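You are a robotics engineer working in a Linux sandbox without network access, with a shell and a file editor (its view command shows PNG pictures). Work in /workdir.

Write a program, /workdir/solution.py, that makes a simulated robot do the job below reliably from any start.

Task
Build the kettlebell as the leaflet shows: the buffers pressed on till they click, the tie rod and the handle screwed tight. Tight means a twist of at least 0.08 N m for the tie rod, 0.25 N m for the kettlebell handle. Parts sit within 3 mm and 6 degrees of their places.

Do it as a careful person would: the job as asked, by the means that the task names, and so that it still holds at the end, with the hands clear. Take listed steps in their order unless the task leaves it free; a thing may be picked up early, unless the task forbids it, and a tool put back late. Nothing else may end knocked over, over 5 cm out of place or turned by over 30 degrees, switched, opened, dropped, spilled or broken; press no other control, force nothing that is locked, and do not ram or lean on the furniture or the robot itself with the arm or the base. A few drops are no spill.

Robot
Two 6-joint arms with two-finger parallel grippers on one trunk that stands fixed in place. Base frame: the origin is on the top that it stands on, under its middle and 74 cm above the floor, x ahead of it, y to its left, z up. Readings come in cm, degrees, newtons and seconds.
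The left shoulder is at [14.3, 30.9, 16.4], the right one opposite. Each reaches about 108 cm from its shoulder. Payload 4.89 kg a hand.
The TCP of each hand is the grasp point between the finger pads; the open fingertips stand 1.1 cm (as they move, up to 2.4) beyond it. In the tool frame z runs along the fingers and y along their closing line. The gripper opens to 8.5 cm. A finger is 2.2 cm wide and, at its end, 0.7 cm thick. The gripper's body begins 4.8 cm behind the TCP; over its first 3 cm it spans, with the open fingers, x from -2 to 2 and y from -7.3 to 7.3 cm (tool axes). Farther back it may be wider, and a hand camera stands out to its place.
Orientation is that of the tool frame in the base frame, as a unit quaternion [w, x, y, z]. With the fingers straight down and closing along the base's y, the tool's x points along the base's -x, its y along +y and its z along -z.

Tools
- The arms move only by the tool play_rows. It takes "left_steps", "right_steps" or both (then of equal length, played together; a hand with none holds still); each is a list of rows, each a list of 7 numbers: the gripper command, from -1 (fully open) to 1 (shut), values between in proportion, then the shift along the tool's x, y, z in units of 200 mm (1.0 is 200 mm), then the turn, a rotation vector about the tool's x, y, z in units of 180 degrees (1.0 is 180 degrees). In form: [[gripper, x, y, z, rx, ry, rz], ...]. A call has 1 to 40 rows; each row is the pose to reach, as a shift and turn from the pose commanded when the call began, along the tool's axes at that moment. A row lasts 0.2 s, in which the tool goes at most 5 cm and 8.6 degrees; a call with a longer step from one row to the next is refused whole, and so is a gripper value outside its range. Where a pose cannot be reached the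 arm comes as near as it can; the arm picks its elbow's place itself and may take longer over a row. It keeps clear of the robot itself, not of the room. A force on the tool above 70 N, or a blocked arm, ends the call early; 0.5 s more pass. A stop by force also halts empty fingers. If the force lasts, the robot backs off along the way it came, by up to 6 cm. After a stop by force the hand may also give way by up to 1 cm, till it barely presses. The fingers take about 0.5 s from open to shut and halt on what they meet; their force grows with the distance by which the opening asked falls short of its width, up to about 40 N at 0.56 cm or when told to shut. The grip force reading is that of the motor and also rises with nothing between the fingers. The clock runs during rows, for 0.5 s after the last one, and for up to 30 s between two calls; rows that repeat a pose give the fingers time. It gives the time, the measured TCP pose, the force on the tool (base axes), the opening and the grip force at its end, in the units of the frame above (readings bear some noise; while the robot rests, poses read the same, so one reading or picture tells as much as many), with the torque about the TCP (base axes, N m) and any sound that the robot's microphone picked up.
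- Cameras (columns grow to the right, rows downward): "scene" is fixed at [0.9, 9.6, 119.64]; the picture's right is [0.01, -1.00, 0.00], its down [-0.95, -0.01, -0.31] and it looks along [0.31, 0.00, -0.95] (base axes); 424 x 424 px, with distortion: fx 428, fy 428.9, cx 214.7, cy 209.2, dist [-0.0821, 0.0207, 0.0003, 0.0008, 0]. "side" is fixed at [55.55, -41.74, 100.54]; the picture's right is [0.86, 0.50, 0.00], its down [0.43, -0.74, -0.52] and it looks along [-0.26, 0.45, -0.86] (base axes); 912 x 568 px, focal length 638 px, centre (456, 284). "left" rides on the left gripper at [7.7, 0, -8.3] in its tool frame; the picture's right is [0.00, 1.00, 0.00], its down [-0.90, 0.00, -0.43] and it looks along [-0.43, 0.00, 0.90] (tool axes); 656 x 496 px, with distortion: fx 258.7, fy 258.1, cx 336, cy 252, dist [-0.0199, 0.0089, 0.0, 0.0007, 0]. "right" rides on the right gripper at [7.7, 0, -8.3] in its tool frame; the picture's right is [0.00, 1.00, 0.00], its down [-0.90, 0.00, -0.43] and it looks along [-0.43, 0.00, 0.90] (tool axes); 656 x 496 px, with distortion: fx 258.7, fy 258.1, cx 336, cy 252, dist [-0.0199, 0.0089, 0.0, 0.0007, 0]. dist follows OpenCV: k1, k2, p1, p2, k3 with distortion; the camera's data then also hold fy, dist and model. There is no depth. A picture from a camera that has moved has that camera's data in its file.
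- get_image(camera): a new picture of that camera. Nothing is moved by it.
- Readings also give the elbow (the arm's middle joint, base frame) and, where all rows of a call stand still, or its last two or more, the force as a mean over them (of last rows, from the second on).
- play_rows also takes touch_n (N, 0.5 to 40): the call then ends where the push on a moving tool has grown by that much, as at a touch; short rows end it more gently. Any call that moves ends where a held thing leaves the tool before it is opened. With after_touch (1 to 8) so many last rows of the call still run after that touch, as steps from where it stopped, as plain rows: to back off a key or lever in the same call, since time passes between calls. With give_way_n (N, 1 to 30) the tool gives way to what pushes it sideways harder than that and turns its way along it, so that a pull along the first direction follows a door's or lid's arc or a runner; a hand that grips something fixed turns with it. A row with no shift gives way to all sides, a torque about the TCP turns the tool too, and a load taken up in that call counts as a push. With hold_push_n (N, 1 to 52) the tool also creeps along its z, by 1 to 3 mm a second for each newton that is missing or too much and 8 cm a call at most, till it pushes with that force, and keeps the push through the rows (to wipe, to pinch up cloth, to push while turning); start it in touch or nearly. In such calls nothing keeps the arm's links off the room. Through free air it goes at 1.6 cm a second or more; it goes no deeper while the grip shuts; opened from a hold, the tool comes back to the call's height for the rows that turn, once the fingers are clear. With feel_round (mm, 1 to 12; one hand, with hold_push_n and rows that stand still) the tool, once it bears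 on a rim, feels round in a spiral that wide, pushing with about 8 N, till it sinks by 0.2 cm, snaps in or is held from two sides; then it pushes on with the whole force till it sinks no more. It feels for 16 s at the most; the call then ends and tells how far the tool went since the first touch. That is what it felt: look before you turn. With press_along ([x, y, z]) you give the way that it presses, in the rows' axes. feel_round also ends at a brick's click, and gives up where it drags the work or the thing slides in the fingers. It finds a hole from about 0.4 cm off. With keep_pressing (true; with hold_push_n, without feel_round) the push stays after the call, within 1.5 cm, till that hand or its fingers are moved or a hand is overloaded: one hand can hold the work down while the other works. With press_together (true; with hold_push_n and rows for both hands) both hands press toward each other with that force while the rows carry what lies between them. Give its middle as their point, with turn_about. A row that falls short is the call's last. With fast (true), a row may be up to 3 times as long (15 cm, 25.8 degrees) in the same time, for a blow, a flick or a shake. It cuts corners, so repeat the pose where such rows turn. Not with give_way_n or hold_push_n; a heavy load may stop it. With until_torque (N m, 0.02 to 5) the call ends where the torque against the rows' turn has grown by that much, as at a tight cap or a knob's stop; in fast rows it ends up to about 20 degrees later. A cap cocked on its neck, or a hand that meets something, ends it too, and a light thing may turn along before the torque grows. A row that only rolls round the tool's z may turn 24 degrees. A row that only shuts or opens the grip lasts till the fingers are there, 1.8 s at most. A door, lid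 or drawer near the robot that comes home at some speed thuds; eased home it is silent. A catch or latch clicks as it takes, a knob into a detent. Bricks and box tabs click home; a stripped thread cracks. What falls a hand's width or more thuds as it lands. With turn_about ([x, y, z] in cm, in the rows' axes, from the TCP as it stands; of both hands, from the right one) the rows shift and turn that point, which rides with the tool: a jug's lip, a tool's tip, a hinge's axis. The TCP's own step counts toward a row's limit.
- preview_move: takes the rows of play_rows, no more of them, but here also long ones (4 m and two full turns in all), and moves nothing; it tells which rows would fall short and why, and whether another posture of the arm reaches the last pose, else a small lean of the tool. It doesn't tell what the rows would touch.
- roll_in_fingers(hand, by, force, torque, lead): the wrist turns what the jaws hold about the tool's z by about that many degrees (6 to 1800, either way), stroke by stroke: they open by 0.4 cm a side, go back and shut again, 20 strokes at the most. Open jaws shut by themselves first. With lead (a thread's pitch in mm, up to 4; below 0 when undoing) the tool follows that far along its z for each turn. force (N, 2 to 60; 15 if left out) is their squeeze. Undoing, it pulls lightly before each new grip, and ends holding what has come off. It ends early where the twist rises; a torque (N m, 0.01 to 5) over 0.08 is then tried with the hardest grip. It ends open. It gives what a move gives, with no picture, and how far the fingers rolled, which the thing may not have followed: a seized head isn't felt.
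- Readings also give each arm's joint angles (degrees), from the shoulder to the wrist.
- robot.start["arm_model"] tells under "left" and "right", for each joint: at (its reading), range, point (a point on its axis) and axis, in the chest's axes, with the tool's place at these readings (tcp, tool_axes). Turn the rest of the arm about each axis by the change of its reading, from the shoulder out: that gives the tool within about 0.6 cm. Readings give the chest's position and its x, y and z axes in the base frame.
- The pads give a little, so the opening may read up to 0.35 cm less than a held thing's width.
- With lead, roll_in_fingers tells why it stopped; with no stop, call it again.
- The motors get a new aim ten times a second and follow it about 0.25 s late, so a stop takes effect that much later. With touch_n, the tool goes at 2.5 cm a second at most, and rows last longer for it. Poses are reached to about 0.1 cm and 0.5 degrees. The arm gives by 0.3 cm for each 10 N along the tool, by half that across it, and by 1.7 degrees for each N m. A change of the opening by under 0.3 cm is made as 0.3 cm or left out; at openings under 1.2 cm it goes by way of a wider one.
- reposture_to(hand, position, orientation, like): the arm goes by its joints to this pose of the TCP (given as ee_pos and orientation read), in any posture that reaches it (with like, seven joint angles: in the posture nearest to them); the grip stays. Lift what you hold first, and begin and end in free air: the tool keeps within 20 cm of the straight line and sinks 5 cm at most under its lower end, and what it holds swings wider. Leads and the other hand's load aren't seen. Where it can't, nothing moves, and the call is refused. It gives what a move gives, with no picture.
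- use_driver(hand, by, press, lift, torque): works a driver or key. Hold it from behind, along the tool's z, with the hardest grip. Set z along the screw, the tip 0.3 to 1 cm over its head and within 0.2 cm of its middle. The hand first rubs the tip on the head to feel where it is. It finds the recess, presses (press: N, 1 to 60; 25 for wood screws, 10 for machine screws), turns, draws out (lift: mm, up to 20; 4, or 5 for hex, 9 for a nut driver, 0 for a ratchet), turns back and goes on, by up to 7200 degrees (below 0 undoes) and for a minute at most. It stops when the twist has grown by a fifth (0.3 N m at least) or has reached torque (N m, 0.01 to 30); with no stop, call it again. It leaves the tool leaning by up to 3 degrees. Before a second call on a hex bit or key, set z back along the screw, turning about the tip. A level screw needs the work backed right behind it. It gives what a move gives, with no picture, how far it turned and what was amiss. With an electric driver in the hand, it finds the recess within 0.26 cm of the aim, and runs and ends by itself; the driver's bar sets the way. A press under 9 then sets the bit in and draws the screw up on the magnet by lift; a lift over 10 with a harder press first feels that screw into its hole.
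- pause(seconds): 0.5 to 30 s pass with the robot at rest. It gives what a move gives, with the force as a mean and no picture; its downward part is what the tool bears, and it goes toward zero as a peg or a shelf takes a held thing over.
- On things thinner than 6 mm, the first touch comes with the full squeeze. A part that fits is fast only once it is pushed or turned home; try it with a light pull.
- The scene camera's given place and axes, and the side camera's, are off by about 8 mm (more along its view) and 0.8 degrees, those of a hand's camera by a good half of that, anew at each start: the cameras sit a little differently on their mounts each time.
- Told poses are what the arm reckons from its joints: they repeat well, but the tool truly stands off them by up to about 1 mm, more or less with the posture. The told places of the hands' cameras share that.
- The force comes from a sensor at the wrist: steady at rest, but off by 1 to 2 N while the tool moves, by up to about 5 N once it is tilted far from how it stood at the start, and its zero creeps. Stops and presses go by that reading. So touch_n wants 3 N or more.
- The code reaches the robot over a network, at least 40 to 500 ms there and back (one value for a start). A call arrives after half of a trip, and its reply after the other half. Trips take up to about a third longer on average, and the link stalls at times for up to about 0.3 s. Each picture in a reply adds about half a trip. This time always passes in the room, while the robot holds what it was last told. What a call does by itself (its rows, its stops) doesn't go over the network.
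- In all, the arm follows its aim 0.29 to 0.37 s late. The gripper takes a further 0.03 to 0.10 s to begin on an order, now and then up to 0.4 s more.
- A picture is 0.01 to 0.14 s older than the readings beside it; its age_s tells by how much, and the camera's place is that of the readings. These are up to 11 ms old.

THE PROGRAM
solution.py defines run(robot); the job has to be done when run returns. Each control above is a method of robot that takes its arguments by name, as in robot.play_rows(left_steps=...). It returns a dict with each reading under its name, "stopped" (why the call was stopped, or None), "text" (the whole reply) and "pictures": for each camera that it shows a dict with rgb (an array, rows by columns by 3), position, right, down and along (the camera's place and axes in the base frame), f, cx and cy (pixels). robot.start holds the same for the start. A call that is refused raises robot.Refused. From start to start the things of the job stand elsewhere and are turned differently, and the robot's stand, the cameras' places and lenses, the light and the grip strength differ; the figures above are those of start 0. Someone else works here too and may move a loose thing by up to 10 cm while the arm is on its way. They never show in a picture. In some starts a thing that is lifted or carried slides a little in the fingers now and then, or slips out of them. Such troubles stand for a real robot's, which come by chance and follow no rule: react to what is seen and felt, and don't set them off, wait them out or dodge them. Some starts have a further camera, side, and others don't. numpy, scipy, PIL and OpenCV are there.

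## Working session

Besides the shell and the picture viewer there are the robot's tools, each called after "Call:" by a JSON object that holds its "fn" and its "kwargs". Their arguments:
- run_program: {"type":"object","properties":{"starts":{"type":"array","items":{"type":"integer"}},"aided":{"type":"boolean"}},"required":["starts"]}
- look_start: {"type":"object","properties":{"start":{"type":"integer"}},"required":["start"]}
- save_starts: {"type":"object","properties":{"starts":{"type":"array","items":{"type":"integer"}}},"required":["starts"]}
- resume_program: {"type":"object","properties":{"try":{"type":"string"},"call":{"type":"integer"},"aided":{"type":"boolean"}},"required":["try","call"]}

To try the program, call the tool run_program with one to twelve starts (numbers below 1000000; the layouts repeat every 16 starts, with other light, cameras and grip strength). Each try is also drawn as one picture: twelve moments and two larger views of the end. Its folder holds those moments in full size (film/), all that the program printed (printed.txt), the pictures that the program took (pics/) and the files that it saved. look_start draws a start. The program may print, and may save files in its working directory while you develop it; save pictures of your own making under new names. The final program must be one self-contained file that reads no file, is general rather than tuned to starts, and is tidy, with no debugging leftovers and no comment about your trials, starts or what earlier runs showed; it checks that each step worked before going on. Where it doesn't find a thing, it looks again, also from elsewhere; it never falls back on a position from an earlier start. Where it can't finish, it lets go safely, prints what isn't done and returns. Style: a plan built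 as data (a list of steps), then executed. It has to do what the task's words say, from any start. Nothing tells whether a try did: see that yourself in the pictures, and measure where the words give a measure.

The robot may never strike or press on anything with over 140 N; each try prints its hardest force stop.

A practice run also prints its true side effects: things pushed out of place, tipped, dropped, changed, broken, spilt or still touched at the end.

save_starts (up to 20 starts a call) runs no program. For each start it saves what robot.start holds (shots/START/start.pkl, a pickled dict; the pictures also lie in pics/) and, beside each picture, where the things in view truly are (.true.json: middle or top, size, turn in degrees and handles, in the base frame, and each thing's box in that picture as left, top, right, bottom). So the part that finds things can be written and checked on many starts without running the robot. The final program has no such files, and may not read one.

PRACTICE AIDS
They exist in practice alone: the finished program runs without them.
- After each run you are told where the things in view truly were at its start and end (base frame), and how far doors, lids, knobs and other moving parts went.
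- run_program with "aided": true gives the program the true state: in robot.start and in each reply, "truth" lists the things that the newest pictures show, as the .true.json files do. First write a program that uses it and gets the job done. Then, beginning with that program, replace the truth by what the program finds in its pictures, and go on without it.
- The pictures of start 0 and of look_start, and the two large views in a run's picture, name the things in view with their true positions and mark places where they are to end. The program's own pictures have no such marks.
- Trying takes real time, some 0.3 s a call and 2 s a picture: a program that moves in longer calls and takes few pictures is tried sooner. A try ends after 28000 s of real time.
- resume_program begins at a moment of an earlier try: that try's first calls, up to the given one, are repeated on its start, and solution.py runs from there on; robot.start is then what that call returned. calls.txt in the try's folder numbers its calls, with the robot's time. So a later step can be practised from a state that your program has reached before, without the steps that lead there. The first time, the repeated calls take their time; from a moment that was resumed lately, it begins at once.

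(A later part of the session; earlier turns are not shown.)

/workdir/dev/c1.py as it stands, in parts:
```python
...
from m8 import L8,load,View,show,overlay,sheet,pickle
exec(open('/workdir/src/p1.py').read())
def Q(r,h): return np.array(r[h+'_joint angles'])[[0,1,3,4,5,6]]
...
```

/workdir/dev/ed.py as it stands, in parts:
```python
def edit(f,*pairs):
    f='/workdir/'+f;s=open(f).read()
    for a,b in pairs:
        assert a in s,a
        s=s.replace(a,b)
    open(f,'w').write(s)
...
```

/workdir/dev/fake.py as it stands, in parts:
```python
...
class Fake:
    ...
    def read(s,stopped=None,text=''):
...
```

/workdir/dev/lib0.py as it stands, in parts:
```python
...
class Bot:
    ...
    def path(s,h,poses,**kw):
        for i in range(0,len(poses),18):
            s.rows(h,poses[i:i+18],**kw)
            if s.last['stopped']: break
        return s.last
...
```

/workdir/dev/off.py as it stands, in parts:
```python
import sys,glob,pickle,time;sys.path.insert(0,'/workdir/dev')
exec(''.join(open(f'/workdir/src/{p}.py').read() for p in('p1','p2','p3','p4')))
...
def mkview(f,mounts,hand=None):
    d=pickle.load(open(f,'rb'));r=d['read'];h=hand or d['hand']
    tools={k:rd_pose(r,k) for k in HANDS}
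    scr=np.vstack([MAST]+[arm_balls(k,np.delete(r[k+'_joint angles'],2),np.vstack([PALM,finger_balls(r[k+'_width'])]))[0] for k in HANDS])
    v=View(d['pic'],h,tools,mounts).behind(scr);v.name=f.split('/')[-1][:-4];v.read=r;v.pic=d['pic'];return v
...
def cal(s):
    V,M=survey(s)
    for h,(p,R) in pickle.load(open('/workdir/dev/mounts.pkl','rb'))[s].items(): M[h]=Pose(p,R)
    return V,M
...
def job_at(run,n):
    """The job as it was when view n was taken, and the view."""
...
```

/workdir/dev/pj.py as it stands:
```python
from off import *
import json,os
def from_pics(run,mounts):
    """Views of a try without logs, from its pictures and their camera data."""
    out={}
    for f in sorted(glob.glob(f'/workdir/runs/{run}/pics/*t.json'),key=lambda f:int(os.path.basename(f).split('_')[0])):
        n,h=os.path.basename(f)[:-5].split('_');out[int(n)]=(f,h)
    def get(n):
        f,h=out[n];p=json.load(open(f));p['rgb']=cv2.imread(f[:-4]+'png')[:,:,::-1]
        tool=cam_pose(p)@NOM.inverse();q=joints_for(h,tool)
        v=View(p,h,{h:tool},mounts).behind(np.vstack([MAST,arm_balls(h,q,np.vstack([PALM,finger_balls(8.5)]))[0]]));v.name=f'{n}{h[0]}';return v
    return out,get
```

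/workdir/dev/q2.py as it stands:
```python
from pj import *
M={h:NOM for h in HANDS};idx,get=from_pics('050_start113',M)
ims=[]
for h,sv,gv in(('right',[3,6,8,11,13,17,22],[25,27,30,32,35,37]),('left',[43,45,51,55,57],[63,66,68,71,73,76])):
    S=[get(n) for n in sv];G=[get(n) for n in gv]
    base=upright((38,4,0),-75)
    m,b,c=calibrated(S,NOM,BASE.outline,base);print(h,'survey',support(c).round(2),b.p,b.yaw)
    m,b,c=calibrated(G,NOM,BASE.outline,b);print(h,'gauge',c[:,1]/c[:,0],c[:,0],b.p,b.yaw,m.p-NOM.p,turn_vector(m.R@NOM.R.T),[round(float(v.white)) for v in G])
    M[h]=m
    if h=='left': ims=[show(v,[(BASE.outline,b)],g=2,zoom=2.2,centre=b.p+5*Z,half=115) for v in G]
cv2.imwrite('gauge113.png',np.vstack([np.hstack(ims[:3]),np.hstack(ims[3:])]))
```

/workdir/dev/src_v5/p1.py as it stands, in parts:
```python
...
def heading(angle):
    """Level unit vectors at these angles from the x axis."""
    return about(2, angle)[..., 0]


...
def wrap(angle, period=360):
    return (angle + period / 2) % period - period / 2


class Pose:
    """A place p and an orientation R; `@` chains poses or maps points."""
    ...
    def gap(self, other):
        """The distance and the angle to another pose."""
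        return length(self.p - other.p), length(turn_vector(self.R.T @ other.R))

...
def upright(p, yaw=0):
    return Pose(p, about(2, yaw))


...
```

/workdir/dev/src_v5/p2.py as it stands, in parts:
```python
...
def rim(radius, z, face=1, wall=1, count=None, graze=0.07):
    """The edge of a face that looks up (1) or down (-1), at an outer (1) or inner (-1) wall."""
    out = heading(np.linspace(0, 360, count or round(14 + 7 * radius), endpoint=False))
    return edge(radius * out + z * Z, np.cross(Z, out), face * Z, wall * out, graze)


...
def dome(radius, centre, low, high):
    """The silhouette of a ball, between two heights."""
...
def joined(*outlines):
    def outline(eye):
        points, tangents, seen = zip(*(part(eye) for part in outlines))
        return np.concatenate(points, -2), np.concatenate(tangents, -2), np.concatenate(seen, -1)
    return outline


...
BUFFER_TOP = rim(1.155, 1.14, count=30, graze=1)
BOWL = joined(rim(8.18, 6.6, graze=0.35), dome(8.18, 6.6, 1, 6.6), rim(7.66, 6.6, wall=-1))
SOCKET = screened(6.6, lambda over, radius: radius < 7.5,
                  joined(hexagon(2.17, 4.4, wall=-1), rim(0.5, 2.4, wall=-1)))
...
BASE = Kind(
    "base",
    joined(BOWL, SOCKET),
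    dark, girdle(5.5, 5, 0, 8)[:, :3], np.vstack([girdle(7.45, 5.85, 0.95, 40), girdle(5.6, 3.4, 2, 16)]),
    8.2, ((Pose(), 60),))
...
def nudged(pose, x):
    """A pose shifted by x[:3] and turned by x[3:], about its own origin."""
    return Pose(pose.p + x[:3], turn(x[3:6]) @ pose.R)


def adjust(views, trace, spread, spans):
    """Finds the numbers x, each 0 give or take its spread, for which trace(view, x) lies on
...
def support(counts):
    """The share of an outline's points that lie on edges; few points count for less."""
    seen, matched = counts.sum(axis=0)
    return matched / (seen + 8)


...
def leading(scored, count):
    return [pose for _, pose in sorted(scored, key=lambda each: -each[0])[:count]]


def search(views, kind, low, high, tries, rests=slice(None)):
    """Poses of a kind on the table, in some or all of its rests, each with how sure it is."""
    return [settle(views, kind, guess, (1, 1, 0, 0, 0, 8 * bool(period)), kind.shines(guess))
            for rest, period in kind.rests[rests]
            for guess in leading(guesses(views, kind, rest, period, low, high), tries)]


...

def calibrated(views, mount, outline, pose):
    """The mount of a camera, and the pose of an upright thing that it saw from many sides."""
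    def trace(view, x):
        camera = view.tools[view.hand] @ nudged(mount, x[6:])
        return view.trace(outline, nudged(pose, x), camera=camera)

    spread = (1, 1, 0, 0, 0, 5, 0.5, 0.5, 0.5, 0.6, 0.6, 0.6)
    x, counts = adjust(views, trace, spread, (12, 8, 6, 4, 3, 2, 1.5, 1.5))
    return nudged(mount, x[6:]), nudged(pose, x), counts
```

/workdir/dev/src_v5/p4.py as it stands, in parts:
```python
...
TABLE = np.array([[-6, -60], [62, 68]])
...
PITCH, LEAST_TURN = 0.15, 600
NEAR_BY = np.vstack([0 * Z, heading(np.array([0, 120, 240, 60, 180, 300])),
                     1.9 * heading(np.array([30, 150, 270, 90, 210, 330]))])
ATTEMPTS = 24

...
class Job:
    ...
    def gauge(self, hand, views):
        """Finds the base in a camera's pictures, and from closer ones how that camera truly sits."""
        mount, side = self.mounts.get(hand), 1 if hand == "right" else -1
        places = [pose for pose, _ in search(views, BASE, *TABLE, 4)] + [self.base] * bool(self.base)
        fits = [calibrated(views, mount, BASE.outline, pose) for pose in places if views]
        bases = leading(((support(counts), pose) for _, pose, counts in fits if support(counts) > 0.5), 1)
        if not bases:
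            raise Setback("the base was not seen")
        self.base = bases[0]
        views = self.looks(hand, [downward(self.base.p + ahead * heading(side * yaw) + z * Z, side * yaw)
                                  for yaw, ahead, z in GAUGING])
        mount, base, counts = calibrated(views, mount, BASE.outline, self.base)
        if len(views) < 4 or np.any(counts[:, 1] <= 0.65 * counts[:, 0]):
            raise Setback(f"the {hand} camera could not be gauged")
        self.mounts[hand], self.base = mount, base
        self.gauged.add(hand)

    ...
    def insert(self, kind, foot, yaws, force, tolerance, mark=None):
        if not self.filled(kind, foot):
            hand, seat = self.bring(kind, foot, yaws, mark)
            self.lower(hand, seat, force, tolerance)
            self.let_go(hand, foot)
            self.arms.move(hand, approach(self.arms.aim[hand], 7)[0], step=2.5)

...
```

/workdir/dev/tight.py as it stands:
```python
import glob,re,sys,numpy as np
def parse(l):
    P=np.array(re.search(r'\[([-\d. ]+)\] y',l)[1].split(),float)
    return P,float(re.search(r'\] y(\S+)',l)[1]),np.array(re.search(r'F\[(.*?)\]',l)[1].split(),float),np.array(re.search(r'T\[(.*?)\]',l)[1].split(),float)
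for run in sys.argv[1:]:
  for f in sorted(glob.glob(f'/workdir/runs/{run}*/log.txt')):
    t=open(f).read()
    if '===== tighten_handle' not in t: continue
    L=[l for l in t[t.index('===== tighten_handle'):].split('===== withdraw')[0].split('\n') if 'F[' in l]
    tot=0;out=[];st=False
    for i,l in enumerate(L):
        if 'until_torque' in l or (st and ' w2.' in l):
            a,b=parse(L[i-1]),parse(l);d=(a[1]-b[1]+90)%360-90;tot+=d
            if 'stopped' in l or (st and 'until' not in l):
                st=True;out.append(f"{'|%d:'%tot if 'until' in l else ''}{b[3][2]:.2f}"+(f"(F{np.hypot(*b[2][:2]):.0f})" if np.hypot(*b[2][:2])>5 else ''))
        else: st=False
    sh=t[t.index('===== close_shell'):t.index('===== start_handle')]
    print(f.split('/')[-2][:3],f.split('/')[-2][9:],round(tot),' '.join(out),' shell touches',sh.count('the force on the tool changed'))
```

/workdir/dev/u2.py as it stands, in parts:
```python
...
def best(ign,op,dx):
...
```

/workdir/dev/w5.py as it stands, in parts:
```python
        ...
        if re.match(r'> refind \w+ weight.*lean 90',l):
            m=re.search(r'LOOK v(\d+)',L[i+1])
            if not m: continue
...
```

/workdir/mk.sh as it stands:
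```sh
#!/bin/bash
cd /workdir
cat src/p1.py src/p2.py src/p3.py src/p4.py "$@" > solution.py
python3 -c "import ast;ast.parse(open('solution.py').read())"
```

```bash
cd /workdir && cat dev/ed.py | head -20 && python3 - <<'E'
import sys;sys.path.insert(0,'/workdir/dev')
from ed import edit
edit('src/p2.py',('''    """The mount of a camera, and the pose of an upright thing that it saw from many sides."""
    def trace(view, x):
        camera = view.tools[view.hand] @ nudged(mount, x[6:])
        return view.trace(outline, nudged(pose, x), camera=camera)

    spread = (1, 1, 0, 0, 0, 5, 0.5, 0.5, 0.5, 0.6, 0.6, 0.6)
    x, counts = adjust(views, trace, spread, (12, 8, 6, 4, 3, 2, 1.5, 1.5))
    return nudged(mount, x[6:]), nudged(pose, x), counts
''','''    """The mount of a camera, and the pose of an upright thing that it saw from many sides.
    From a mount that is far off the fit takes to the wrong edges, so others round it are tried too."""
    def fitted(start):
        def trace(view, x):
            return view.trace(outline, nudged(pose, x), view.tools[view.hand] @ nudged(start, x[6:]))

        spread = (1, 1, 0, 0, 0, 5, 0.5, 0.5, 0.5, 0.6, 0.6, 0.6)
        x, counts = adjust(views, trace, spread, (12, 8, 6, 4, 3, 2, 1.5, 1.5))
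        return nudged(start, x[6:]), nudged(pose, x), counts

    fits = []
    for shift in 0.8 * NEAR_BY:
        fits.append(fitted(mount @ Pose(shift)))
        if support(fits[-1][2]) > 0.9:
            break
    return max(fits, key=lambda each: support(each[2]))
'''))
NB='''NEAR_BY = np.vstack([0 * Z, heading(np.array([0, 120, 240, 60, 180, 300])),
                     1.9 * heading(np.array([30, 150, 270, 90, 210, 330]))])
'''
edit('src/p4.py',(NB,''))
edit('src/p1.py',('''    return (angle + period / 2) % period - period / 2

''','''    return (angle + period / 2) % period - period / 2


'''+NB+'\n'))
E
sed -n 68,90p src/p1.py
cd dev && cat > q4.py <<'E'
from off import *
import re
old={};exec(''.join(open(f'/workdir/dev/src_v5/{p}.py').read() for p in('p1','p2')),old)
src=open('/workdir/dev/src_v5/p2.py').read();exec(src[src.index('def calibrated'):].replace('def calibrated','def calibrated_old'))
rng=np.random.default_rng(int(sys.argv[1]));res=[]
runs=sorted(glob.glob('/workdir/runs/04[3478]*/log.txt'))[int(sys.argv[1])::2]
def gauge(cal,S,G,told,M,h):
    M[h]=told
    fits=[cal(S,told,BASE.outline,p) for p in PL]
    b=leading(((support(c),p) for _,p,c in fits if support(c)>0.5),1)
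    sups=sorted((round(float(support(c)),2) for *_,c in fits),reverse=True)
    if not b: return 'unseen',sups
    if b[0].gap(true_base)[0]>3: return 'falsebase',sups
    m,b,c=cal(G,told,BASE.outline,b[0])
    if np.any(c[:,1]<=0.65*c[:,0]): return 'refused',sups
    return ('ok' if m.gap(true)[0]<0.05 and m.gap(true)[1]<0.12 else f'WRONG{np.round(m.gap(true),2)}'),sups
for f in runs:
    run=f.split('/')[-2];t=open(f).read()
    for m in re.finditer(r'> gauge (\w+) \[v(\d+).*?\n((?:  .*\n)+)',t):
        h=m[1];gv=[int(x) for x in re.findall(r'LOOK v(\d+)',m[3])]
        if len(gv)<4 or '!' in m[3]: continue
        job,_=job_at(run,40);true=job.mounts[h];true_base=job_at(run,gv[-1]+1)[0].base
        for k in range(2):
            err=rng.normal(size=6)*[.35,.3,.5,.3,.3,.33]*2;told=nudged(true,err);M={h:told}
            S=[mkview(f'/workdir/runs/{run}/v{n}.pkl',M) for n in range(int(m[2]),gv[0])];G=[mkview(f'/workdir/runs/{run}/v{n}.pkl',M) for n in gv]
            PL=[p for p,_ in search(S,BASE,*TABLE,4)]+[true_base]*(h=='left')
            a=gauge(calibrated_old,S,G,told,M,h);t0=time.process_time();b=gauge(calibrated,S,G,told,M,h)
            res.append((a[0],b[0],time.process_time()-t0,b[1][0]))
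            if b[0]!='ok': print(run,h,err.round(2),a,b,flush=True)
import collections
print(collections.Counter(r[:2] for r in res),'cpu',np.percentile([r[2] for r in res],[50,100]),'best survey support',np.percentile([r[3] for r in res],[0,10,50]))
E
(OMP_NUM_THREADS=1 timeout 570 python3 q4.py 0 > o1.txt 2>&1 & OMP_NUM_THREADS=1 timeout 570 python3 q4.py 1 > o2.txt 2>&1; wait); cat o1.txt o2.txt
```

```text
def edit(f,*pairs):
    f='/workdir/'+f;s=open(f).read()
    for a,b in pairs:
        assert a in s,a
        s=s.replace(a,b)
    open(f,'w').write(s)
def swap(f,a,b,new):
    f='/workdir/'+f;s=open(f).read();i=s.index(a);j=s.index(b,i);open(f,'w').write(s[:i]+new+s[j:])
    return np.sqrt(dot(v, v))


def unit(v):
    return v / (length(v)[..., None] + 1e-9)


def heading(angle):
    """Level unit vectors at these angles from the x axis."""
    return about(2, angle)[..., 0]


def bearing(v):
    return math.degrees(math.atan2(v[1], v[0]))


def wrap(angle, period=360):
    return (angle + period / 2) % period - period / 2


NEAR_BY = np.vstack([0 * Z, heading(np.array([0, 120, 240, 60, 180, 300])),
                     1.9 * heading(np.array([30, 150, 270, 90, 210, 330]))])

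044_start85 right [1.15 0.55 1.07 0.03 0.55 0.24] ('unseen', [0.5, 0.36]) ('refused', [0.53, 0.41])
044_start89 left [-0.88 -0.71 -1.77 -0.58 -1.86 -0.75] ('unseen', [0.3, 0.28, 0.21]) ('unseen', [0.49, 0.47, 0.26])
044_start91 right [-0.27  1.53 -0.32 -0.73  0.12 -0.03] ('unseen', [0.32]) ('unseen', [0.49])
044_start93 right [ 1.93  0.62 -0.78 -0.8  -0.59 -0.01] ('unseen', [0.45, 0.27]) ('unseen', [0.45, 0.29])
044_start93 left [-0.15 -0.32 -2.94  0.07 -0.64 -0.66] ('unseen', [0.3, 0.3, 0.29]) ('unseen', [0.47, 0.36, 0.34])
043_start75 right [ 1.48 -0.67 -0.38  1.23  0.39  0.44] ('unseen', [0.47]) ('unseen', [0.47])
043_start83 right [ 1.07 -0.91 -2.47  0.37  1.53 -0.66] ('unseen', [0.41, 0.25]) ('unseen', [0.43, 0.29])
044_start88 right [ 0.38 -0.64  1.83  1.21 -0.64  0.25] ('unseen', [0.4]) ('unseen', [0.48])
```

```bash
cd /workdir && cp dev/src_v5/*.py src/ && python3 - <<'E'
import sys;sys.path.insert(0,'/workdir/dev')
from ed import edit
f='/workdir/src/p2.py';s=open(f).read()
s=s[:s.index('def calibrated')]+'''def calibrated(views, mount, base):
    """The mount of a camera, and the pose of the empty base that it saw from many sides. The bold
    outer contour is fitted first: unlike the fine edges within, it is found from far off."""
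    def fitted(outline, mount, base, spans):
        def trace(view, x):
            return view.trace(outline, nudged(base, x), view.tools[view.hand] @ nudged(mount, x[6:]))

        spread = (1, 1, 0, 0, 0, 5 * (outline is not CONTOUR), 0.5, 0.5, 0.5, 0.6, 0.6, 0.6)
        x, counts = adjust(views, trace, spread, spans)
        return nudged(mount, x[6:]), nudged(base, x), counts

    mount, base, _ = fitted(CONTOUR, mount, base, (30, 22, 16, 12, 8, 5, 3))
    return max((fitted(BASE.outline, mount, base @ upright(0 * Z, yaw), (6, 4, 3, 2, 1.5, 1.5))
                for yaw in range(0, 60, 10)), key=lambda each: support(each[2]))
'''
open(f,'w').write(s)
edit('src/p2.py',('''BOWL = joined(rim(8.18, 6.6, graze=0.35), dome(8.18, 6.6, 1, 6.6), rim(7.66, 6.6, wall=-1))
''','''BELLY = dome(8.18, 6.6, 1, 6.6)
CONTOUR = joined(rim(8.18, 6.6, graze=1), BELLY)
BOWL = joined(rim(8.18, 6.6, graze=0.35), BELLY, rim(7.66, 6.6, wall=-1))
'''))
edit('src/p4.py',('calibrated(views, mount, BASE.outline, pose)','calibrated(views, mount, pose)'),('calibrated(views, mount, BASE.outline, self.base)','calibrated(views, mount, self.base)'))
s=open('/workdir/dev/q4.py').read()
s=s.replace("b=gauge(calibrated,S","b=gauge(lambda v,m,o,p:calibrated(v,m,p),S").replace("for k in range(2)","for k in range(1)")
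open('/workdir/dev/q4.py','w').write(s)
E
cd dev; (OMP_NUM_THREADS=1 timeout 570 python3 q4.py 0 > o1.txt 2>&1 & OMP_NUM_THREADS=1 timeout 570 python3 q4.py 1 > o2.txt 2>&1; wait); cat o1.txt o2.txt
```

```text
Counter({('ok', 'ok'): 19, ('refused', 'ok'): 8, ('unseen', 'ok'): 3}) cpu [4.488 6.128] best survey support [0.65  0.759 0.825]
Counter({('ok', 'ok'): 22, ('unseen', 'ok'): 4, ('refused', 'ok'): 2}) cpu [4.35  6.178] best survey support [0.57  0.727 0.82 ]
```

```bash
cd /workdir/dev && sed -i 's/BASE.outline,base)/base)/; s/NOM,BASE.outline,b)/NOM,b)/; s/gauge113.png/gauge113_new.png/' q2.py && python3 q2.py && sed -i 's/.33\]\*2;/.33]*3;/; s/time.process_time()-t0,b\[1\]\[0\]))/time.process_time()-t0,b[1][0]));FALSE+=[round(float(support(calibrated(S,told,p)[2])),2) for p in PL if p.gap(true_base)[0]>6]/; s/;res=\[\]/;res=[];FALSE=[]/' q4.py && echo "print('false',sorted(FALSE))" >> q4.py; (OMP_NUM_THREADS=1 timeout 540 python3 q4.py 0 > o1.txt 2>&1 & OMP_NUM_THREADS=1 timeout 540 python3 q4.py 1 > o2.txt 2>&1; wait); cat o1.txt o2.txt
```

```text
right survey 0.76 [38.208  3.747  0.   ] -74.53427457143385
right gauge [1.    0.981 1.    1.    1.    0.953] [214 206 207 185 213 215] [38.083  3.892  0.   ] -74.72479292461499 [-0.4   -0.011 -0.212] [-0.327 -0.163  0.362] [130, 149, 135, 148, 155, 145]
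left survey 0.86 [37.953  4.004  0.   ] -15.011454744486231
left gauge [1.   1.   1.   1.   1.   0.93] [213 204 214 177 213 214] [37.952  3.938  0.   ] 45.51509916615054 [-0.951  0.165  0.761] [ 0.239 -0.939  0.254] [140, 156, 138, 147, 141, 144]
044_start87 left [-0.17 -0.97  1.31 -1.15 -0.64  0.61] ('ok', [0.81, 0.81, 0.31, 0.3, 0.28]) ('unseen', [0.48, 0.46, 0.4, 0.36, 0.34])
Counter({('unseen', 'ok'): 16, ('ok', 'ok'): 7, ('refused', 'ok'): 6, ('ok', 'unseen'): 1}) cpu [4.311 5.546] best survey support [0.48  0.748 0.815]
false [0.17, 0.17, 0.18, 0.24, 0.28, 0.28, 0.29, 0.29, 0.29, 0.3, 0.3, 0.31, 0.31, 0.31, 0.32, 0.32, 0.32, 0.32, 0.33, 0.34, 0.34, 0.34, 0.34, 0.35, 0.36, 0.36, 0.36, 0.36, 0.36, 0.36, 0.36, 0.37, 0.37, 0.38, 0.38, 0.39, 0.39, 0.4, 0.4, 0.4, 0.41, 0.41, 0.41, 0.41, 0.43, 0.43, 0.44, 0.46, 0.47]
044_start92 right [ 1.6  -1.37 -3.7   0.56  2.29 -0.99] ('falsebase', [0.71, 0.32, 0.32]) ('falsebase', [0.76, 0.35, 0.27])
Counter({('ok', 'ok'): 14, ('unseen', 'ok'): 8, ('refused', 'ok'): 5, ('falsebase', 'falsebase'): 1}) cpu [3.502 5.276] best survey support [0.54  0.727 0.81 ]
false [0.23, 0.26, 0.26, 0.27, 0.28, 0.28, 0.29, 0.3, 0.31, 0.31, 0.31, 0.31, 0.32, 0.32, 0.32, 0.33, 0.33, 0.33, 0.34, 0.34, 0.35, 0.36, 0.36, 0.37, 0.37, 0.37, 0.39, 0.39, 0.39, 0.39, 0.39, 0.39, 0.4, 0.4, 0.47, 0.61, 0.76]
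```

```bash
cd /workdir && python3 - <<'E'
import sys;sys.path.insert(0,'/workdir/dev')
from ed import edit
edit('src/p2.py',('''    mount, base, _ = fitted(CONTOUR, mount, base, (30, 22, 16, 12, 8, 5, 3))
    return max((fitted(BASE.outline, mount, base @ upright(0 * Z, yaw), (6, 4, 3, 2, 1.5, 1.5))
                for yaw in range(0, 60, 10)), key=lambda each: support(each[2]))
''','''    def best(fits):
        return max(fits, key=lambda each: support(each[2]))

    mount, base, _ = best(fitted(CONTOUR, mount, base, (30, 22, 16, 12, 8, 5, 3, 2)[k:]) for k in (0, 2, 4))
    return best(fitted(BASE.outline, mount, base @ upright(0 * Z, yaw), (6, 4, 3, 2, 1.5, 1.5))
                for yaw in range(0, 60, 10))
'''))
E
cd dev; (OMP_NUM_THREADS=1 timeout 570 python3 q4.py 0 > o1.txt 2>&1 & OMP_NUM_THREADS=1 timeout 570 python3 q4.py 1 > o2.txt 2>&1; wait); cat o1.txt o2.txt | sed -E 's/^false .*(.{60})$/false ...\1/'
```

```text
Counter({('unseen', 'ok'): 16, ('ok', 'ok'): 8, ('refused', 'ok'): 6}) cpu [5.808 7.391] best survey support [0.71  0.759 0.815]
false ..., 0.41, 0.41, 0.41, 0.42, 0.43, 0.43, 0.44, 0.44, 0.46, 0.5]
044_start86 left [ 0.92  0.23 -0.14 -0.23  0.95 -2.23] ('unseen', [0.44, 0.25]) ('unseen', [0.49, 0.41])
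044_start92 right [ 1.6  -1.37 -3.7   0.56  2.29 -0.99] ('falsebase', [0.71, 0.32, 0.32]) ('falsebase', [0.76, 0.37, 0.35])
Counter({('ok', 'ok'): 14, ('unseen', 'ok'): 7, ('refused', 'ok'): 5, ('unseen', 'unseen'): 1, ('falsebase', 'falsebase'): 1}) cpu [4.554 6.754] best survey support [0.49 0.73 0.82]
false ... 0.39, 0.39, 0.39, 0.39, 0.39, 0.41, 0.42, 0.42, 0.59, 0.76]
```

```bash
cd /workdir && cp solution.py dev/final_v5.py && ./mk.sh dev/hook.py && cat src/*.py | awk 'length>110' | wc -l && diff -r dev/src_v5 src | grep -c '^[<>]'
```

```text
0
34
```

Call:
{"fn": "run_program", "kwargs": {"starts": [113,118,119,121,122,123]}}

```text
start 113: the program ran to its end; ended at 1342 s after 564 calls; force stops 0; side effects: none; picture: runs/051_start113/film.png
truly, at the start (base frame, cm): kettlebell base middle [38.0, 4.0, 3.3], turned -75.0 degrees; weight carrier middle [39.3, 22.7, 2.8], turned -84.0 degrees; steel weight middle [38.4, 56.4, 3.8], turned 38.0 degrees; steel weight middle [49.5, 40.4, 3.8], turned -144.0 degrees; steel weight middle [26.7, 20.4, 3.8], turned 114.0 degrees; steel weight middle [43.7, 47.8, 3.8], turned -131.0 degrees; steel weight middle [31.0, 47.0, 3.8], turned 157.0 degrees; steel weight middle [12.2, 8.9, 3.8], turned 105.0 degrees; top shell middle [38.5, -22.7, 5.0], turned -119.0 degrees; rubber buffer middle [28.2, 34.7, 0.6], turned 148.0 degrees; rubber buffer middle [10.2, 18.0, 0.6], turned -119.0 degrees; rubber buffer middle [18.9, 8.0, 0.6], turned -132.0 degrees; rubber buffer middle [18.5, -3.2, 0.6], turned 151.0 degrees; rubber buffer middle [5.4, -17.8, 0.6], turned -116.0 degrees; rubber buffer middle [22.6, -31.9, 0.6], turned 157.0 degrees; tie rod middle [30.5, -8.5, 8.2], turned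 -90.0 degrees
truly, at the end (base frame, cm): kettlebell base middle [38.0, 4.0, 3.3], turned -75.0 degrees; weight carrier middle [38.0, 4.0, 5.2], turned -74.0 degrees; steel weight middle [42.0, 3.0, 6.2], turned -16.0 degrees; steel weight middle [40.9, 6.9, 6.2], turned 132.0 degrees; steel weight middle [34.0, 5.0, 6.2], turned -170.0 degrees; steel weight middle [35.1, 1.1, 6.2], turned -173.0 degrees; steel weight middle [39.1, 0.0, 6.2], turned -6.0 degrees; steel weight middle [36.9, 7.9, 6.2], turned 49.0 degrees; top shell middle [38.1, 4.0, 10.9], turned -133.0 degrees; rubber buffer middle [39.1, 0.0, 9.9], turned 163.0 degrees; rubber buffer middle [35.1, 1.1, 9.9], turned 179.0 degrees; rubber buffer middle [36.9, 7.9, 9.9], turned 140.0 degrees; rubber buffer middle [40.9, 6.9, 9.9], turned -113.0 degrees; rubber buffer middle [34.0, 5.0, 9.9], turned 117.0 degrees; tie rod middle [38.0, 4.0, 9.2], turned -40.0 degrees; kettlebell handle middle [38.0, 4.0, 21.5], turned -159.0 degrees
Trying again: the part slipped out of the fingers
The kettlebell is built.
calls 564 cpu 52

start 118: the program ran to its end; ended at 1556 s after 625 calls; force stops 0; side effects: none; picture: runs/051_start118/film.png
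truly, at the start (base frame, cm): kettlebell base middle [29.4, -7.2, 3.3], turned -91.0 degrees; weight carrier middle [31.6, 10.6, 2.8], turned -180.0 degrees; steel weight middle [18.6, 38.9, 3.8], turned -122.0 degrees; steel weight middle [11.4, -4.4, 3.8], turned -88.0 degrees; steel weight middle [47.5, 22.3, 3.8], turned 156.0 degrees; steel weight middle [21.7, 24.2, 3.8], turned -64.0 degrees; steel weight middle [10.6, 29.3, 3.8], turned -113.0 degrees; steel weight middle [18.0, 9.0, 3.8], turned 160.0 degrees; top shell middle [36.5, -30.0, 5.0], turned -90.0 degrees; rubber buffer middle [9.0, 8.7, 0.6], turned 61.0 degrees; rubber buffer middle [18.2, -20.6, 0.6], turned 51.0 degrees; rubber buffer middle [17.8, -5.4, 0.6], turned -167.0 degrees; rubber buffer middle [0.2, -19.8, 0.6], turned 54.0 degrees; rubber buffer middle [17.9, -25.7, 0.6], turned -141.0 degrees; rubber buffer middle [5.9, -19.2, 0.6], turned -77.0 degrees; tie rod middle [25.5, -18.5, 8.2], turned -90.0 degrees
truly, at the end (base frame, cm): kettlebell base middle [29.4, -7.2, 3.3], turned -91.0 degrees; weight carrier middle [29.4, -7.1, 5.2], turned 149.0 degrees; steel weight middle [32.9, -9.3, 6.2], turned 149.0 degrees; steel weight middle [25.8, -9.2, 6.2], turned -101.0 degrees; steel weight middle [25.9, -5.1, 6.2], turned 126.0 degrees; steel weight middle [29.5, -3.1, 6.2], turned -63.0 degrees; steel weight middle [29.4, -11.3, 6.2], turned 130.0 degrees; steel weight middle [33.0, -5.2, 6.2], turned 103.0 degrees; top shell middle [29.3, -7.2, 10.9], turned -46.0 degrees; rubber buffer middle [29.4, -11.3, 9.9], turned 46.0 degrees; rubber buffer middle [25.9, -5.1, 9.9], turned 143.0 degrees; rubber buffer middle [32.9, -9.3, 9.9], turned -139.0 degrees; rubber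 buffer middle [25.8, -9.2, 9.9], turned 141.0 degrees; rubber buffer middle [33.0, -5.2, 9.9], turned -111.0 degrees; rubber buffer middle [29.5, -3.1, 9.9], turned -92.0 degrees; tie rod middle [29.4, -7.2, 9.2], turned -72.0 degrees
Trying again: the fingers missed the shell
The kettlebell is built.
calls 625 cpu 66

start 119: the program ran to its end; ended at 1301 s after 634 calls; force stops 0; side effects: none; picture: runs/051_start119/film.png
truly, at the start (base frame, cm): kettlebell base middle [27.6, -5.6, 3.3], turned -85.0 degrees; weight carrier middle [26.2, 19.1, 2.8], turned -170.0 degrees; steel weight middle [20.7, 30.6, 3.8], turned -20.0 degrees; steel weight middle [33.4, 7.0, 3.8], turned 179.0 degrees; steel weight middle [51.7, 21.9, 3.8], turned 155.0 degrees; steel weight middle [47.6, 36.8, 3.8], turned 75.0 degrees; steel weight middle [9.6, 7.7, 3.8], turned 160.0 degrees; top shell middle [35.4, -30.6, 5.0], turned -96.0 degrees; rubber buffer middle [15.4, 8.0, 0.6], turned -166.0 degrees; rubber buffer middle [41.2, -17.0, 0.6], turned -167.0 degrees; rubber buffer middle [8.6, 17.7, 0.6], turned -77.0 degrees; rubber buffer middle [41.2, -0.8, 0.6], turned -152.0 degrees; rubber buffer middle [1.4, -12.9, 0.6], turned 147.0 degrees; rubber buffer middle [23.1, -35.8, 0.6], turned -66.0 degrees; tie rod middle [25.5, -18.5, 8.2], turned -90.0 degrees; kettlebell handle middle [35.1, -48.5, 1.8], turned -173.0 degrees
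truly, at the end (base frame, cm): kettlebell base middle [27.6, -5.6, 3.3], turned -85.0 degrees; steel weight middle [27.3, -1.5, 6.2], turned -29.0 degrees; steel weight middle [31.0, -3.3, 6.2], turned 96.0 degrees; steel weight middle [28.0, -9.7, 6.2], turned 69.0 degrees; steel weight middle [24.3, -8.0, 6.2], turned -11.0 degrees; steel weight middle [23.9, -3.9, 6.2], turned 149.0 degrees; top shell middle [27.6, -5.6, 10.9], turned -106.0 degrees; rubber buffer middle [31.0, -3.3, 9.9], turned -128.0 degrees; rubber buffer middle [24.3, -8.0, 9.9], turned -71.0 degrees; rubber buffer middle [31.4, -7.3, 9.9], turned -148.0 degrees; rubber buffer middle [23.9, -3.9, 9.9], turned -2.0 degrees; rubber buffer middle [28.0, -9.7, 9.9], turned -121.0 degrees; tie rod middle [27.6, -5.6, 9.2], turned -97.0 degrees; kettlebell handle middle [27.6, -5.6, 21.5], turned 112.0 degrees
Trying again: the shell does not go into its seat
Trying again: there is no place to put the shell down
Trying again: there is no room for the shell
The kettlebell is built.
calls 634 cpu 89

start 121: the program ran to its end; ended at 1138 s after 540 calls; force stops 0; side effects: none; picture: runs/051_start121/film.png
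truly, at the start (base frame, cm): kettlebell base middle [34.1, -0.5, 3.3], turned -167.0 degrees; weight carrier middle [39.1, 20.4, 2.8], turned -94.0 degrees; steel weight middle [30.2, 32.9, 3.8], turned -140.0 degrees; steel weight middle [40.8, 43.4, 3.8], turned -20.0 degrees; steel weight middle [44.4, 35.1, 3.8], turned 68.0 degrees; steel weight middle [10.0, 16.4, 3.8], turned 54.0 degrees; steel weight middle [25.4, 40.7, 3.8], turned -52.0 degrees; steel weight middle [19.1, 10.7, 3.8], turned 179.0 degrees; top shell middle [41.5, -25.0, 5.0], turned -90.0 degrees; rubber buffer middle [47.8, 9.7, 0.6], turned -66.0 degrees; rubber buffer middle [37.9, -13.5, 0.6], turned -59.0 degrees; rubber buffer middle [14.1, -30.4, 0.6], turned 32.0 degrees; rubber buffer middle [28.9, 15.8, 0.6], turned -42.0 degrees; rubber buffer middle [20.3, -3.7, 0.6], turned 93.0 degrees; rubber buffer middle [24.6, -24.1, 0.6], turned -7.0 degrees; tie rod middle [30.5, -13.5, 8.2], turned -90.0 degrees
truly, at the end (base frame, cm): kettlebell base middle [34.1, -0.5, 3.3], turned -168.0 degrees; weight carrier middle [34.2, -0.5, 5.2], turned -107.0 degrees; steel weight middle [30.2, -1.4, 6.2], turned 130.0 degrees; steel weight middle [32.9, -4.4, 6.2], turned -36.0 degrees; steel weight middle [38.1, 0.4, 6.2], turned -39.0 degrees; steel weight middle [31.4, 2.6, 6.2], turned 98.0 degrees; steel weight middle [36.9, -3.5, 6.2], turned -7.0 degrees; steel weight middle [35.3, 3.5, 6.2], turned 162.0 degrees; top shell middle [34.2, -0.5, 10.9], turned -62.0 degrees; rubber buffer middle [30.2, -1.4, 9.9], turned -146.0 degrees; rubber buffer middle [32.9, -4.4, 9.9], turned -31.0 degrees; rubber buffer middle [36.9, -3.5, 9.9], turned 137.0 degrees; rubber buffer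 middle [38.1, 0.4, 9.9], turned 17.0 degrees; rubber buffer middle [31.4, 2.6, 9.9], turned 91.0 degrees; rubber buffer middle [35.3, 3.5, 9.9], turned -24.0 degrees; tie rod middle [34.1, -0.5, 9.2], turned -69.0 degrees
Trying again: the arm fell short
The kettlebell is built.
calls 540 cpu 46

start 122: the program ran to its end; ended at 1384 s after 604 calls; force stops 0; side effects: none; picture: runs/051_start122/film.png
truly, at the start (base frame, cm): kettlebell base middle [28.6, -3.3, 3.3], turned 17.0 degrees; weight carrier middle [37.9, 15.5, 2.8], turned -83.0 degrees; steel weight middle [20.7, 34.2, 3.8], turned 56.0 degrees; steel weight middle [22.5, 11.9, 3.8], turned 92.0 degrees; steel weight middle [41.8, 25.7, 3.8], turned 90.0 degrees; steel weight middle [30.1, 39.9, 3.8], turned -140.0 degrees; steel weight middle [28.3, 29.9, 3.8], turned -32.0 degrees; steel weight middle [15.8, 24.0, 3.8], turned -19.0 degrees; top shell middle [36.3, -28.6, 5.0], turned -90.0 degrees; rubber buffer middle [41.7, -14.4, 0.6], turned -88.0 degrees; rubber buffer middle [11.8, 6.7, 0.6], turned -46.0 degrees; rubber buffer middle [17.4, -21.7, 0.6], turned -161.0 degrees; rubber buffer middle [9.2, -18.5, 0.6], turned 116.0 degrees; rubber buffer middle [20.5, -29.7, 0.6], turned -66.0 degrees; rubber buffer middle [27.1, -45.1, 0.6], turned 140.0 degrees; tie rod middle [25.5, -18.5, 8.2], turned -90.0 degrees
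truly, at the end (base frame, cm): kettlebell base middle [28.6, -3.3, 3.3], turned 17.0 degrees; weight carrier middle [28.6, -3.3, 5.2], turned -103.0 degrees; steel weight middle [31.6, -6.1, 6.2], turned 78.0 degrees; steel weight middle [29.6, 0.7, 6.2], turned 83.0 degrees; steel weight middle [32.6, -2.1, 6.2], turned -11.0 degrees; steel weight middle [27.7, -7.3, 6.2], turned -150.0 degrees; steel weight middle [24.7, -4.5, 6.2], turned -115.0 degrees; steel weight middle [25.6, -0.5, 6.2], turned 28.0 degrees; top shell middle [28.7, -3.2, 10.9], turned -74.0 degrees; rubber buffer middle [24.7, -4.5, 9.9], turned 2.0 degrees; rubber buffer middle [31.6, -6.1, 9.9], turned 1.0 degrees; rubber buffer middle [25.6, -0.5, 9.9], turned -69.0 degrees; rubber buffer middle [32.6, -2.1, 9.9], turned -148.0 degrees; rubber buffer middle [29.6, 0.7, 9.9], turned -18.0 degrees; rubber buffer middle [27.7, -7.3, 9.9], turned 172.0 degrees; tie rod middle [28.6, -3.3, 9.2], turned -85.0 degrees
Trying again: the tie rod does not go into its seat
Trying again: the tie rod does not go into its seat
Trying again: the part slipped out of the fingers
The kettlebell is built.
calls 604 cpu 55

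start 123: the program ran to its end; ended at 1250 s after 531 calls; force stops 0; side effects: none; picture: runs/051_start123/film.png
truly, at the start (base frame, cm): kettlebell base middle [34.4, 11.2, 3.3], turned 175.0 degrees; weight carrier middle [28.5, 31.2, 2.8], turned -73.0 degrees; steel weight middle [16.3, 51.1, 3.8], turned -110.0 degrees; steel weight middle [35.4, 44.0, 3.8], turned 52.0 degrees; steel weight middle [32.7, 58.6, 3.8], turned -125.0 degrees; steel weight middle [32.0, 49.8, 3.8], turned -95.0 degrees; steel weight middle [51.5, 43.7, 3.8], turned 173.0 degrees; steel weight middle [23.0, -4.5, 3.8], turned 90.0 degrees; top shell middle [43.8, -32.4, 5.0], turned 112.0 degrees; rubber buffer middle [12.7, 10.9, 0.6], turned -158.0 degrees; rubber buffer middle [45.5, -10.4, 0.6], turned -176.0 degrees; rubber buffer middle [17.4, 29.5, 0.6], turned -152.0 degrees; rubber buffer middle [40.9, -7.8, 0.6], turned 11.0 degrees; rubber buffer middle [37.3, -0.7, 0.6], turned 72.0 degrees; rubber buffer middle [48.1, 5.0, 0.6], turned -30.0 degrees; tie rod middle [30.5, -3.5, 8.2], turned -90.0 degrees
truly, at the end (base frame, cm): kettlebell base middle [34.5, 11.2, 3.3], turned 175.0 degrees; weight carrier middle [34.5, 11.2, 5.2], turned -64.0 degrees; steel weight middle [32.7, 14.9, 6.2], turned -54.0 degrees; steel weight middle [32.1, 7.9, 6.2], turned -126.0 degrees; steel weight middle [36.8, 14.6, 6.2], turned 80.0 degrees; steel weight middle [36.2, 7.5, 6.2], turned 58.0 degrees; top shell middle [34.5, 11.2, 10.9], turned 103.0 degrees; rubber buffer middle [36.8, 14.6, 9.9], turned 176.0 degrees; rubber buffer middle [30.4, 11.6, 9.9], turned 69.0 degrees; rubber buffer middle [36.2, 7.5, 9.9], turned -155.0 degrees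; rubber buffer middle [38.6, 10.9, 9.9], turned 35.0 degrees; tie rod middle [34.5, 11.2, 9.2], turned -74.0 degrees; kettlebell handle middle [34.5, 11.2, 21.5], turned 20.0 degrees
The kettlebell is built.
calls 531 cpu 48
```

```bash
cd /workdir && mkdir -p dev/src_v6 && cp src/*.py dev/src_v6/ && python3 dev/tight.py 051 && sed -n '/===== close_shell/,/===== start_handle/p' runs/051_start119/log.txt | grep -vE "adjust|settle|LOOK|NoWay|search" | sed -E 's/stopped in row.*/STOP/; s/ T\[[^]]*\]//; s/ +/ /g; s/.\x27touch_n\x27: ([0-9]+)./t\1/' | cut -c1-120 | awk 'NR<24 || NR>38' | head -75
```

```text
051 113 944 |927:-0.22 0.32 0.31 0.37 0.39 0.34 0.48(F6)  shell touches 0
051 118 945 |934:-0.33 0.36 0.39 0.42 0.46  shell touches 0
051 119 942 |928:-0.26 0.33 0.34 0.39 0.42 0.47  shell touches 25
051 121 947 |933:-0.28 0.30 0.35 0.37 0.41 0.45  shell touches 0
051 122 940 |929:-0.24 0.35 0.38 0.42 0.45  shell touches 0
051 123 948 |934:-0.25 0.38 0.41 0.44 0.48 0.51  shell touches 0
===== close_shell () call 432
> bring shell [0. 0. 5.9] range(0, 360, 30)
 #433 t885 L 8r [44.63 4.3 41.38] y-30.4 l0.4 w3.99 F[ 0.7 0.2 -0.3] 
 #434 t888 R 11r [ 16.78 -13.87 27.94] y86.5 l0.2 w0.0 F[-0.2 -0.8 0. ] 
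 #435 t891 R 12r [ 35.51 -30.7 21.93] y0.1 l0.2 w0.0 F[-0.5 0. -0.1] 
 > take right shell<[ 35.46 -30.56 0. ] yaw 0.0 lean 0.0> rank 0 False
 #437 t892 R 2r [ 35.51 -30.69 21.93] y-0.2 l0.1 w6.44 F[-0.1 -0.1 -0.3] 
 > refind right shell<[ 35.46 -30.56 0. ] yaw 0.0 lean 0.0> rank 0
 = shell<[ 35.48 -30.56 0. ] yaw 0.0 lean 0.0> (0.0s)
 #439 t894 R 2r [ 35.52 -30.6 21.91] y-0.2 l0.1 w6.44 F[-0.1 0.1 0.1] 
 #440 t899 R 7r t5 [ 35.53 -30.6 10.88] y-0.2 l0.1 w6.44 F[ 0.4 -0.4 0.5] 
 > inspect right shell<[ 35.48 -30.56 0. ] yaw 0.0 lean 0.0> rank 0
 #442 t900 R 2r [ 35.5 -30.6 10.88] y-0.2 l0.2 w4.36 F[-0.3 -0.2 2. ] 
 #443 t902 R 6r [ 35.51 -30.63 21.85] y-0.2 l0.3 w4.36 F[-0.5 -0.3 -5.2] 
 #444 t904 L 5r [53.08 15.5 41.36] y-15.3 l0.3 w3.99 F[ 1.4 1.1 -0.7] 
 #445 t906 R 8r [36.63 -4.77 30.48] y5.2 l0.1 w4.36 F[-0.1 0. -4.6] 
 > refind_base v88
 = <[27.69 -5.63 0. ] yaw 35.4 lean 0.0> (0.0s)
 > measure_grip right [v88]
 = shell<[ 0.08 -0.02 10.81] yaw 179.8 lean 179.9> (0.1s)
 #448 t908 R 3r [27.81 -5.66 30.46] y5.2 l0.1 w4.36 F[ 0. -0.3 -4.2] 
 = [right, <[27.69 -5.63 5.9 ] yaw 5.6 lean 0.0>] (0.4s)
#449 t912 R 6r t8 [27.83 -5.63 20.93] y5.2 l0.1 w4.36 F[ 0.9 -0.7 -3.8] 
#464 t935 R 6r t4 [27.69 -5.61 17.3 ] y5.2 l0.8 w4.36 F[ 0.4 -0.5 -4.1] STOP
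#465 t937 R 3r [27.67 -5.64 17.87] y5.0 l0.9 w4.36 F[-0.2 -0.4 -4.7] 
#466 t938 R 6r t4 [27.66 -5.64 17.24] y5.0 l0.9 w4.36 F[-1. -0.1 -3.2] STOP
#467 t940 R 3r [27.66 -5.63 17.95] y5.0 l0.4 w4.36 F[ 0.5 -0.7 -4.8] 
#468 t942 R 6r t4 [27.66 -5.67 17.25] y5.0 l0.5 w4.36 F[-0.6 -1.8 -2.9] STOP
#469 t943 R 3r [27.66 -5.65 17.89] y5.2 l1.3 w4.36 F[-0.3 -0.5 -5. ] 
#470 t944 R 6r t4 [27.66 -5.65 17.34] y5.2 l1.3 w4.36 F[ 0.2 -0.5 -5.1] STOP
#471 t946 R 3r [27.65 -5.65 17.87] y5.1 l1.7 w4.36 F[-0.1 -0.2 -4.7] 
#472 t948 R 6r t4 [27.64 -5.65 17.3 ] y5.1 l1.6 w4.36 F[ 0.7 -0.4 -4.2] STOP
#473 t949 R 3r [27.68 -5.69 17.88] y5.2 l0.7 w4.36 F[ 0.1 -0.6 -4.6] 
#474 t951 R 6r t4 [27.67 -5.63 17.3 ] y5.2 l0.7 w4.36 F[-0.6 -0.3 -2.5] STOP
#475 t952 R 3r [27.63 -5.62 17.89] y5.1 l2.1 w4.36 F[ 0.2 -1.1 -4.8] 
#476 t954 R 6r t4 [27.66 -5.59 17.26] y5.1 l2.1 w4.36 F[ 0.1 0.4 -2.9] STOP
#477 t955 R 3r [27.67 -5.63 17.89] y5.0 l1.3 w4.36 F[ 0.8 -0.7 -4.4] 
#478 t957 R 6r t4 [27.64 -5.65 17.26] y5.0 l1.3 w4.36 F[-0.4 -0.3 -2.9] STOP
#479 t958 R 3r [27.63 -5.65 17.9 ] y5.0 l1.3 w4.36 F[-0.7 -0.2 -4.4] 
> recover the shell does not go into its seat
 #480 t960 R 5r [27.5 -5.68 25.9 ] y5.0 l1.3 w4.36 F[ 0.5 -0.7 -5.2] 
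 > put_down right
 ! Setback there is no place to put the shell down
 ! Setback there is no place to put the shell down
> recover there is no place to put the shell down
 #481 t984 R 5r [27.27 -5.67 33.94] y5.0 l1.3 w4.36 F[ 0.2 -0.9 -4.4] 
 > put_down right
 #482 t993 R 9r [ 42.01 -22.1 21.91] y-30.3 l0.2 w4.36 F[ 0.7 -0.9 -4.4] 
 #484 t996 R 6r t8 [ 41.96 -22.12 14.69] y-30.3 l0.2 w4.36 F[ 0.9 -0.8 -4.7] STOP
 ! Setback there is no room for the shell
 ! Setback there is no room for the shell
> recover there is no room for the shell
 #485 t998 R 5r [ 42. -22.1 22.73] y-30.3 l0.2 w4.36 F[ 0.4 -1. -4.9] 
 > put_down right
 #486 t1007 R 12r [26.01 17.99 21.81] y-0.1 l0.3 w4.36 F[ 0. -0.7 -4.1] 
 #488 t1012 R 6r t8 [26.06 18.01 12.79] y-0.1 l0.4 w4.36 F[ 0.3 -0.7 -4.3] 
 #489 t1014 R 9r t4 [26.12 17.99 10.81] y-0.1 l0.4 w4.36 F[-0.2 -0.3 -3.5] STOP
 #490 t1016 R 2r [26.12 18. 10.81] y-0.1 l0.3 w6.44 F[ 0.3 -0.4 0.6] 
 #491 t1018 R 6r [26.18 17.96 21.77] y-0.1 l0.3 w6.44 F[-0.1 -1.4 -0.1] 
 = (6.0s)
 > look_round [ 42. -22. 5.]
 > looks_at [ 42. -22. 5.]
 #492 t1021 R 15r [ 41.65 -23.91 28.14] y-99.9 l0.1 w6.44 F[-0.3 -0.4 0.2] 
 #494 t1025 R 14r [ 44.02 -21.95 27.99] y0.1 l0.3 w6.44 F[ 0.1 -0.7 0.1] 
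 #496 t1027 R 8r [ 45.21 -49.21 40.07] y-39.8 l0.1 w6.44 F[ 0.6 -0.9 0.2] 
 #497 t1031 L 14r [ 42.53 -20.14 28.02] y80.3 l0.1 w3.99 F[ 0.7 0.7 -0.7] 
 = [v90, v91, v92] (0.3s)
 > scan [v90, v91, v92] [ 28. -36.] [56. -8.]
 = missing [] (0.0s)
 > scan [v90, v91, v92] [ 16. -48.] [68. 4.]
 = missing [] (0.0s)
 = (6.3s)
> bring shell [0. 0. 5.9] range(0, 360, 30)
 #499 t1034 L 11r [ 54.71 -13.01 70.14] y78.7 l52.2 w3.99 F[ 1.3 0.4 -0.8] 
 #500 t1037 L 11r [ 46.08 3.33 100.37] y60.0 l90.1 w3.99 F[ 2. 0.4 -1.1] 
```

```bash
cd /workdir && ./mk.sh && grep -c "DEV HOOK" solution.py; awk 'length>110' solution.py | wc -l; wc -l solution.py; python3 -m py_compile solution.py && echo ok; diff -r src dev/src_v6 && echo same; grep -n "open(\|np.load\|imwrite\|pickle\|truth" solution.py
```

```text
0
0
2035 solution.py
ok
same
```

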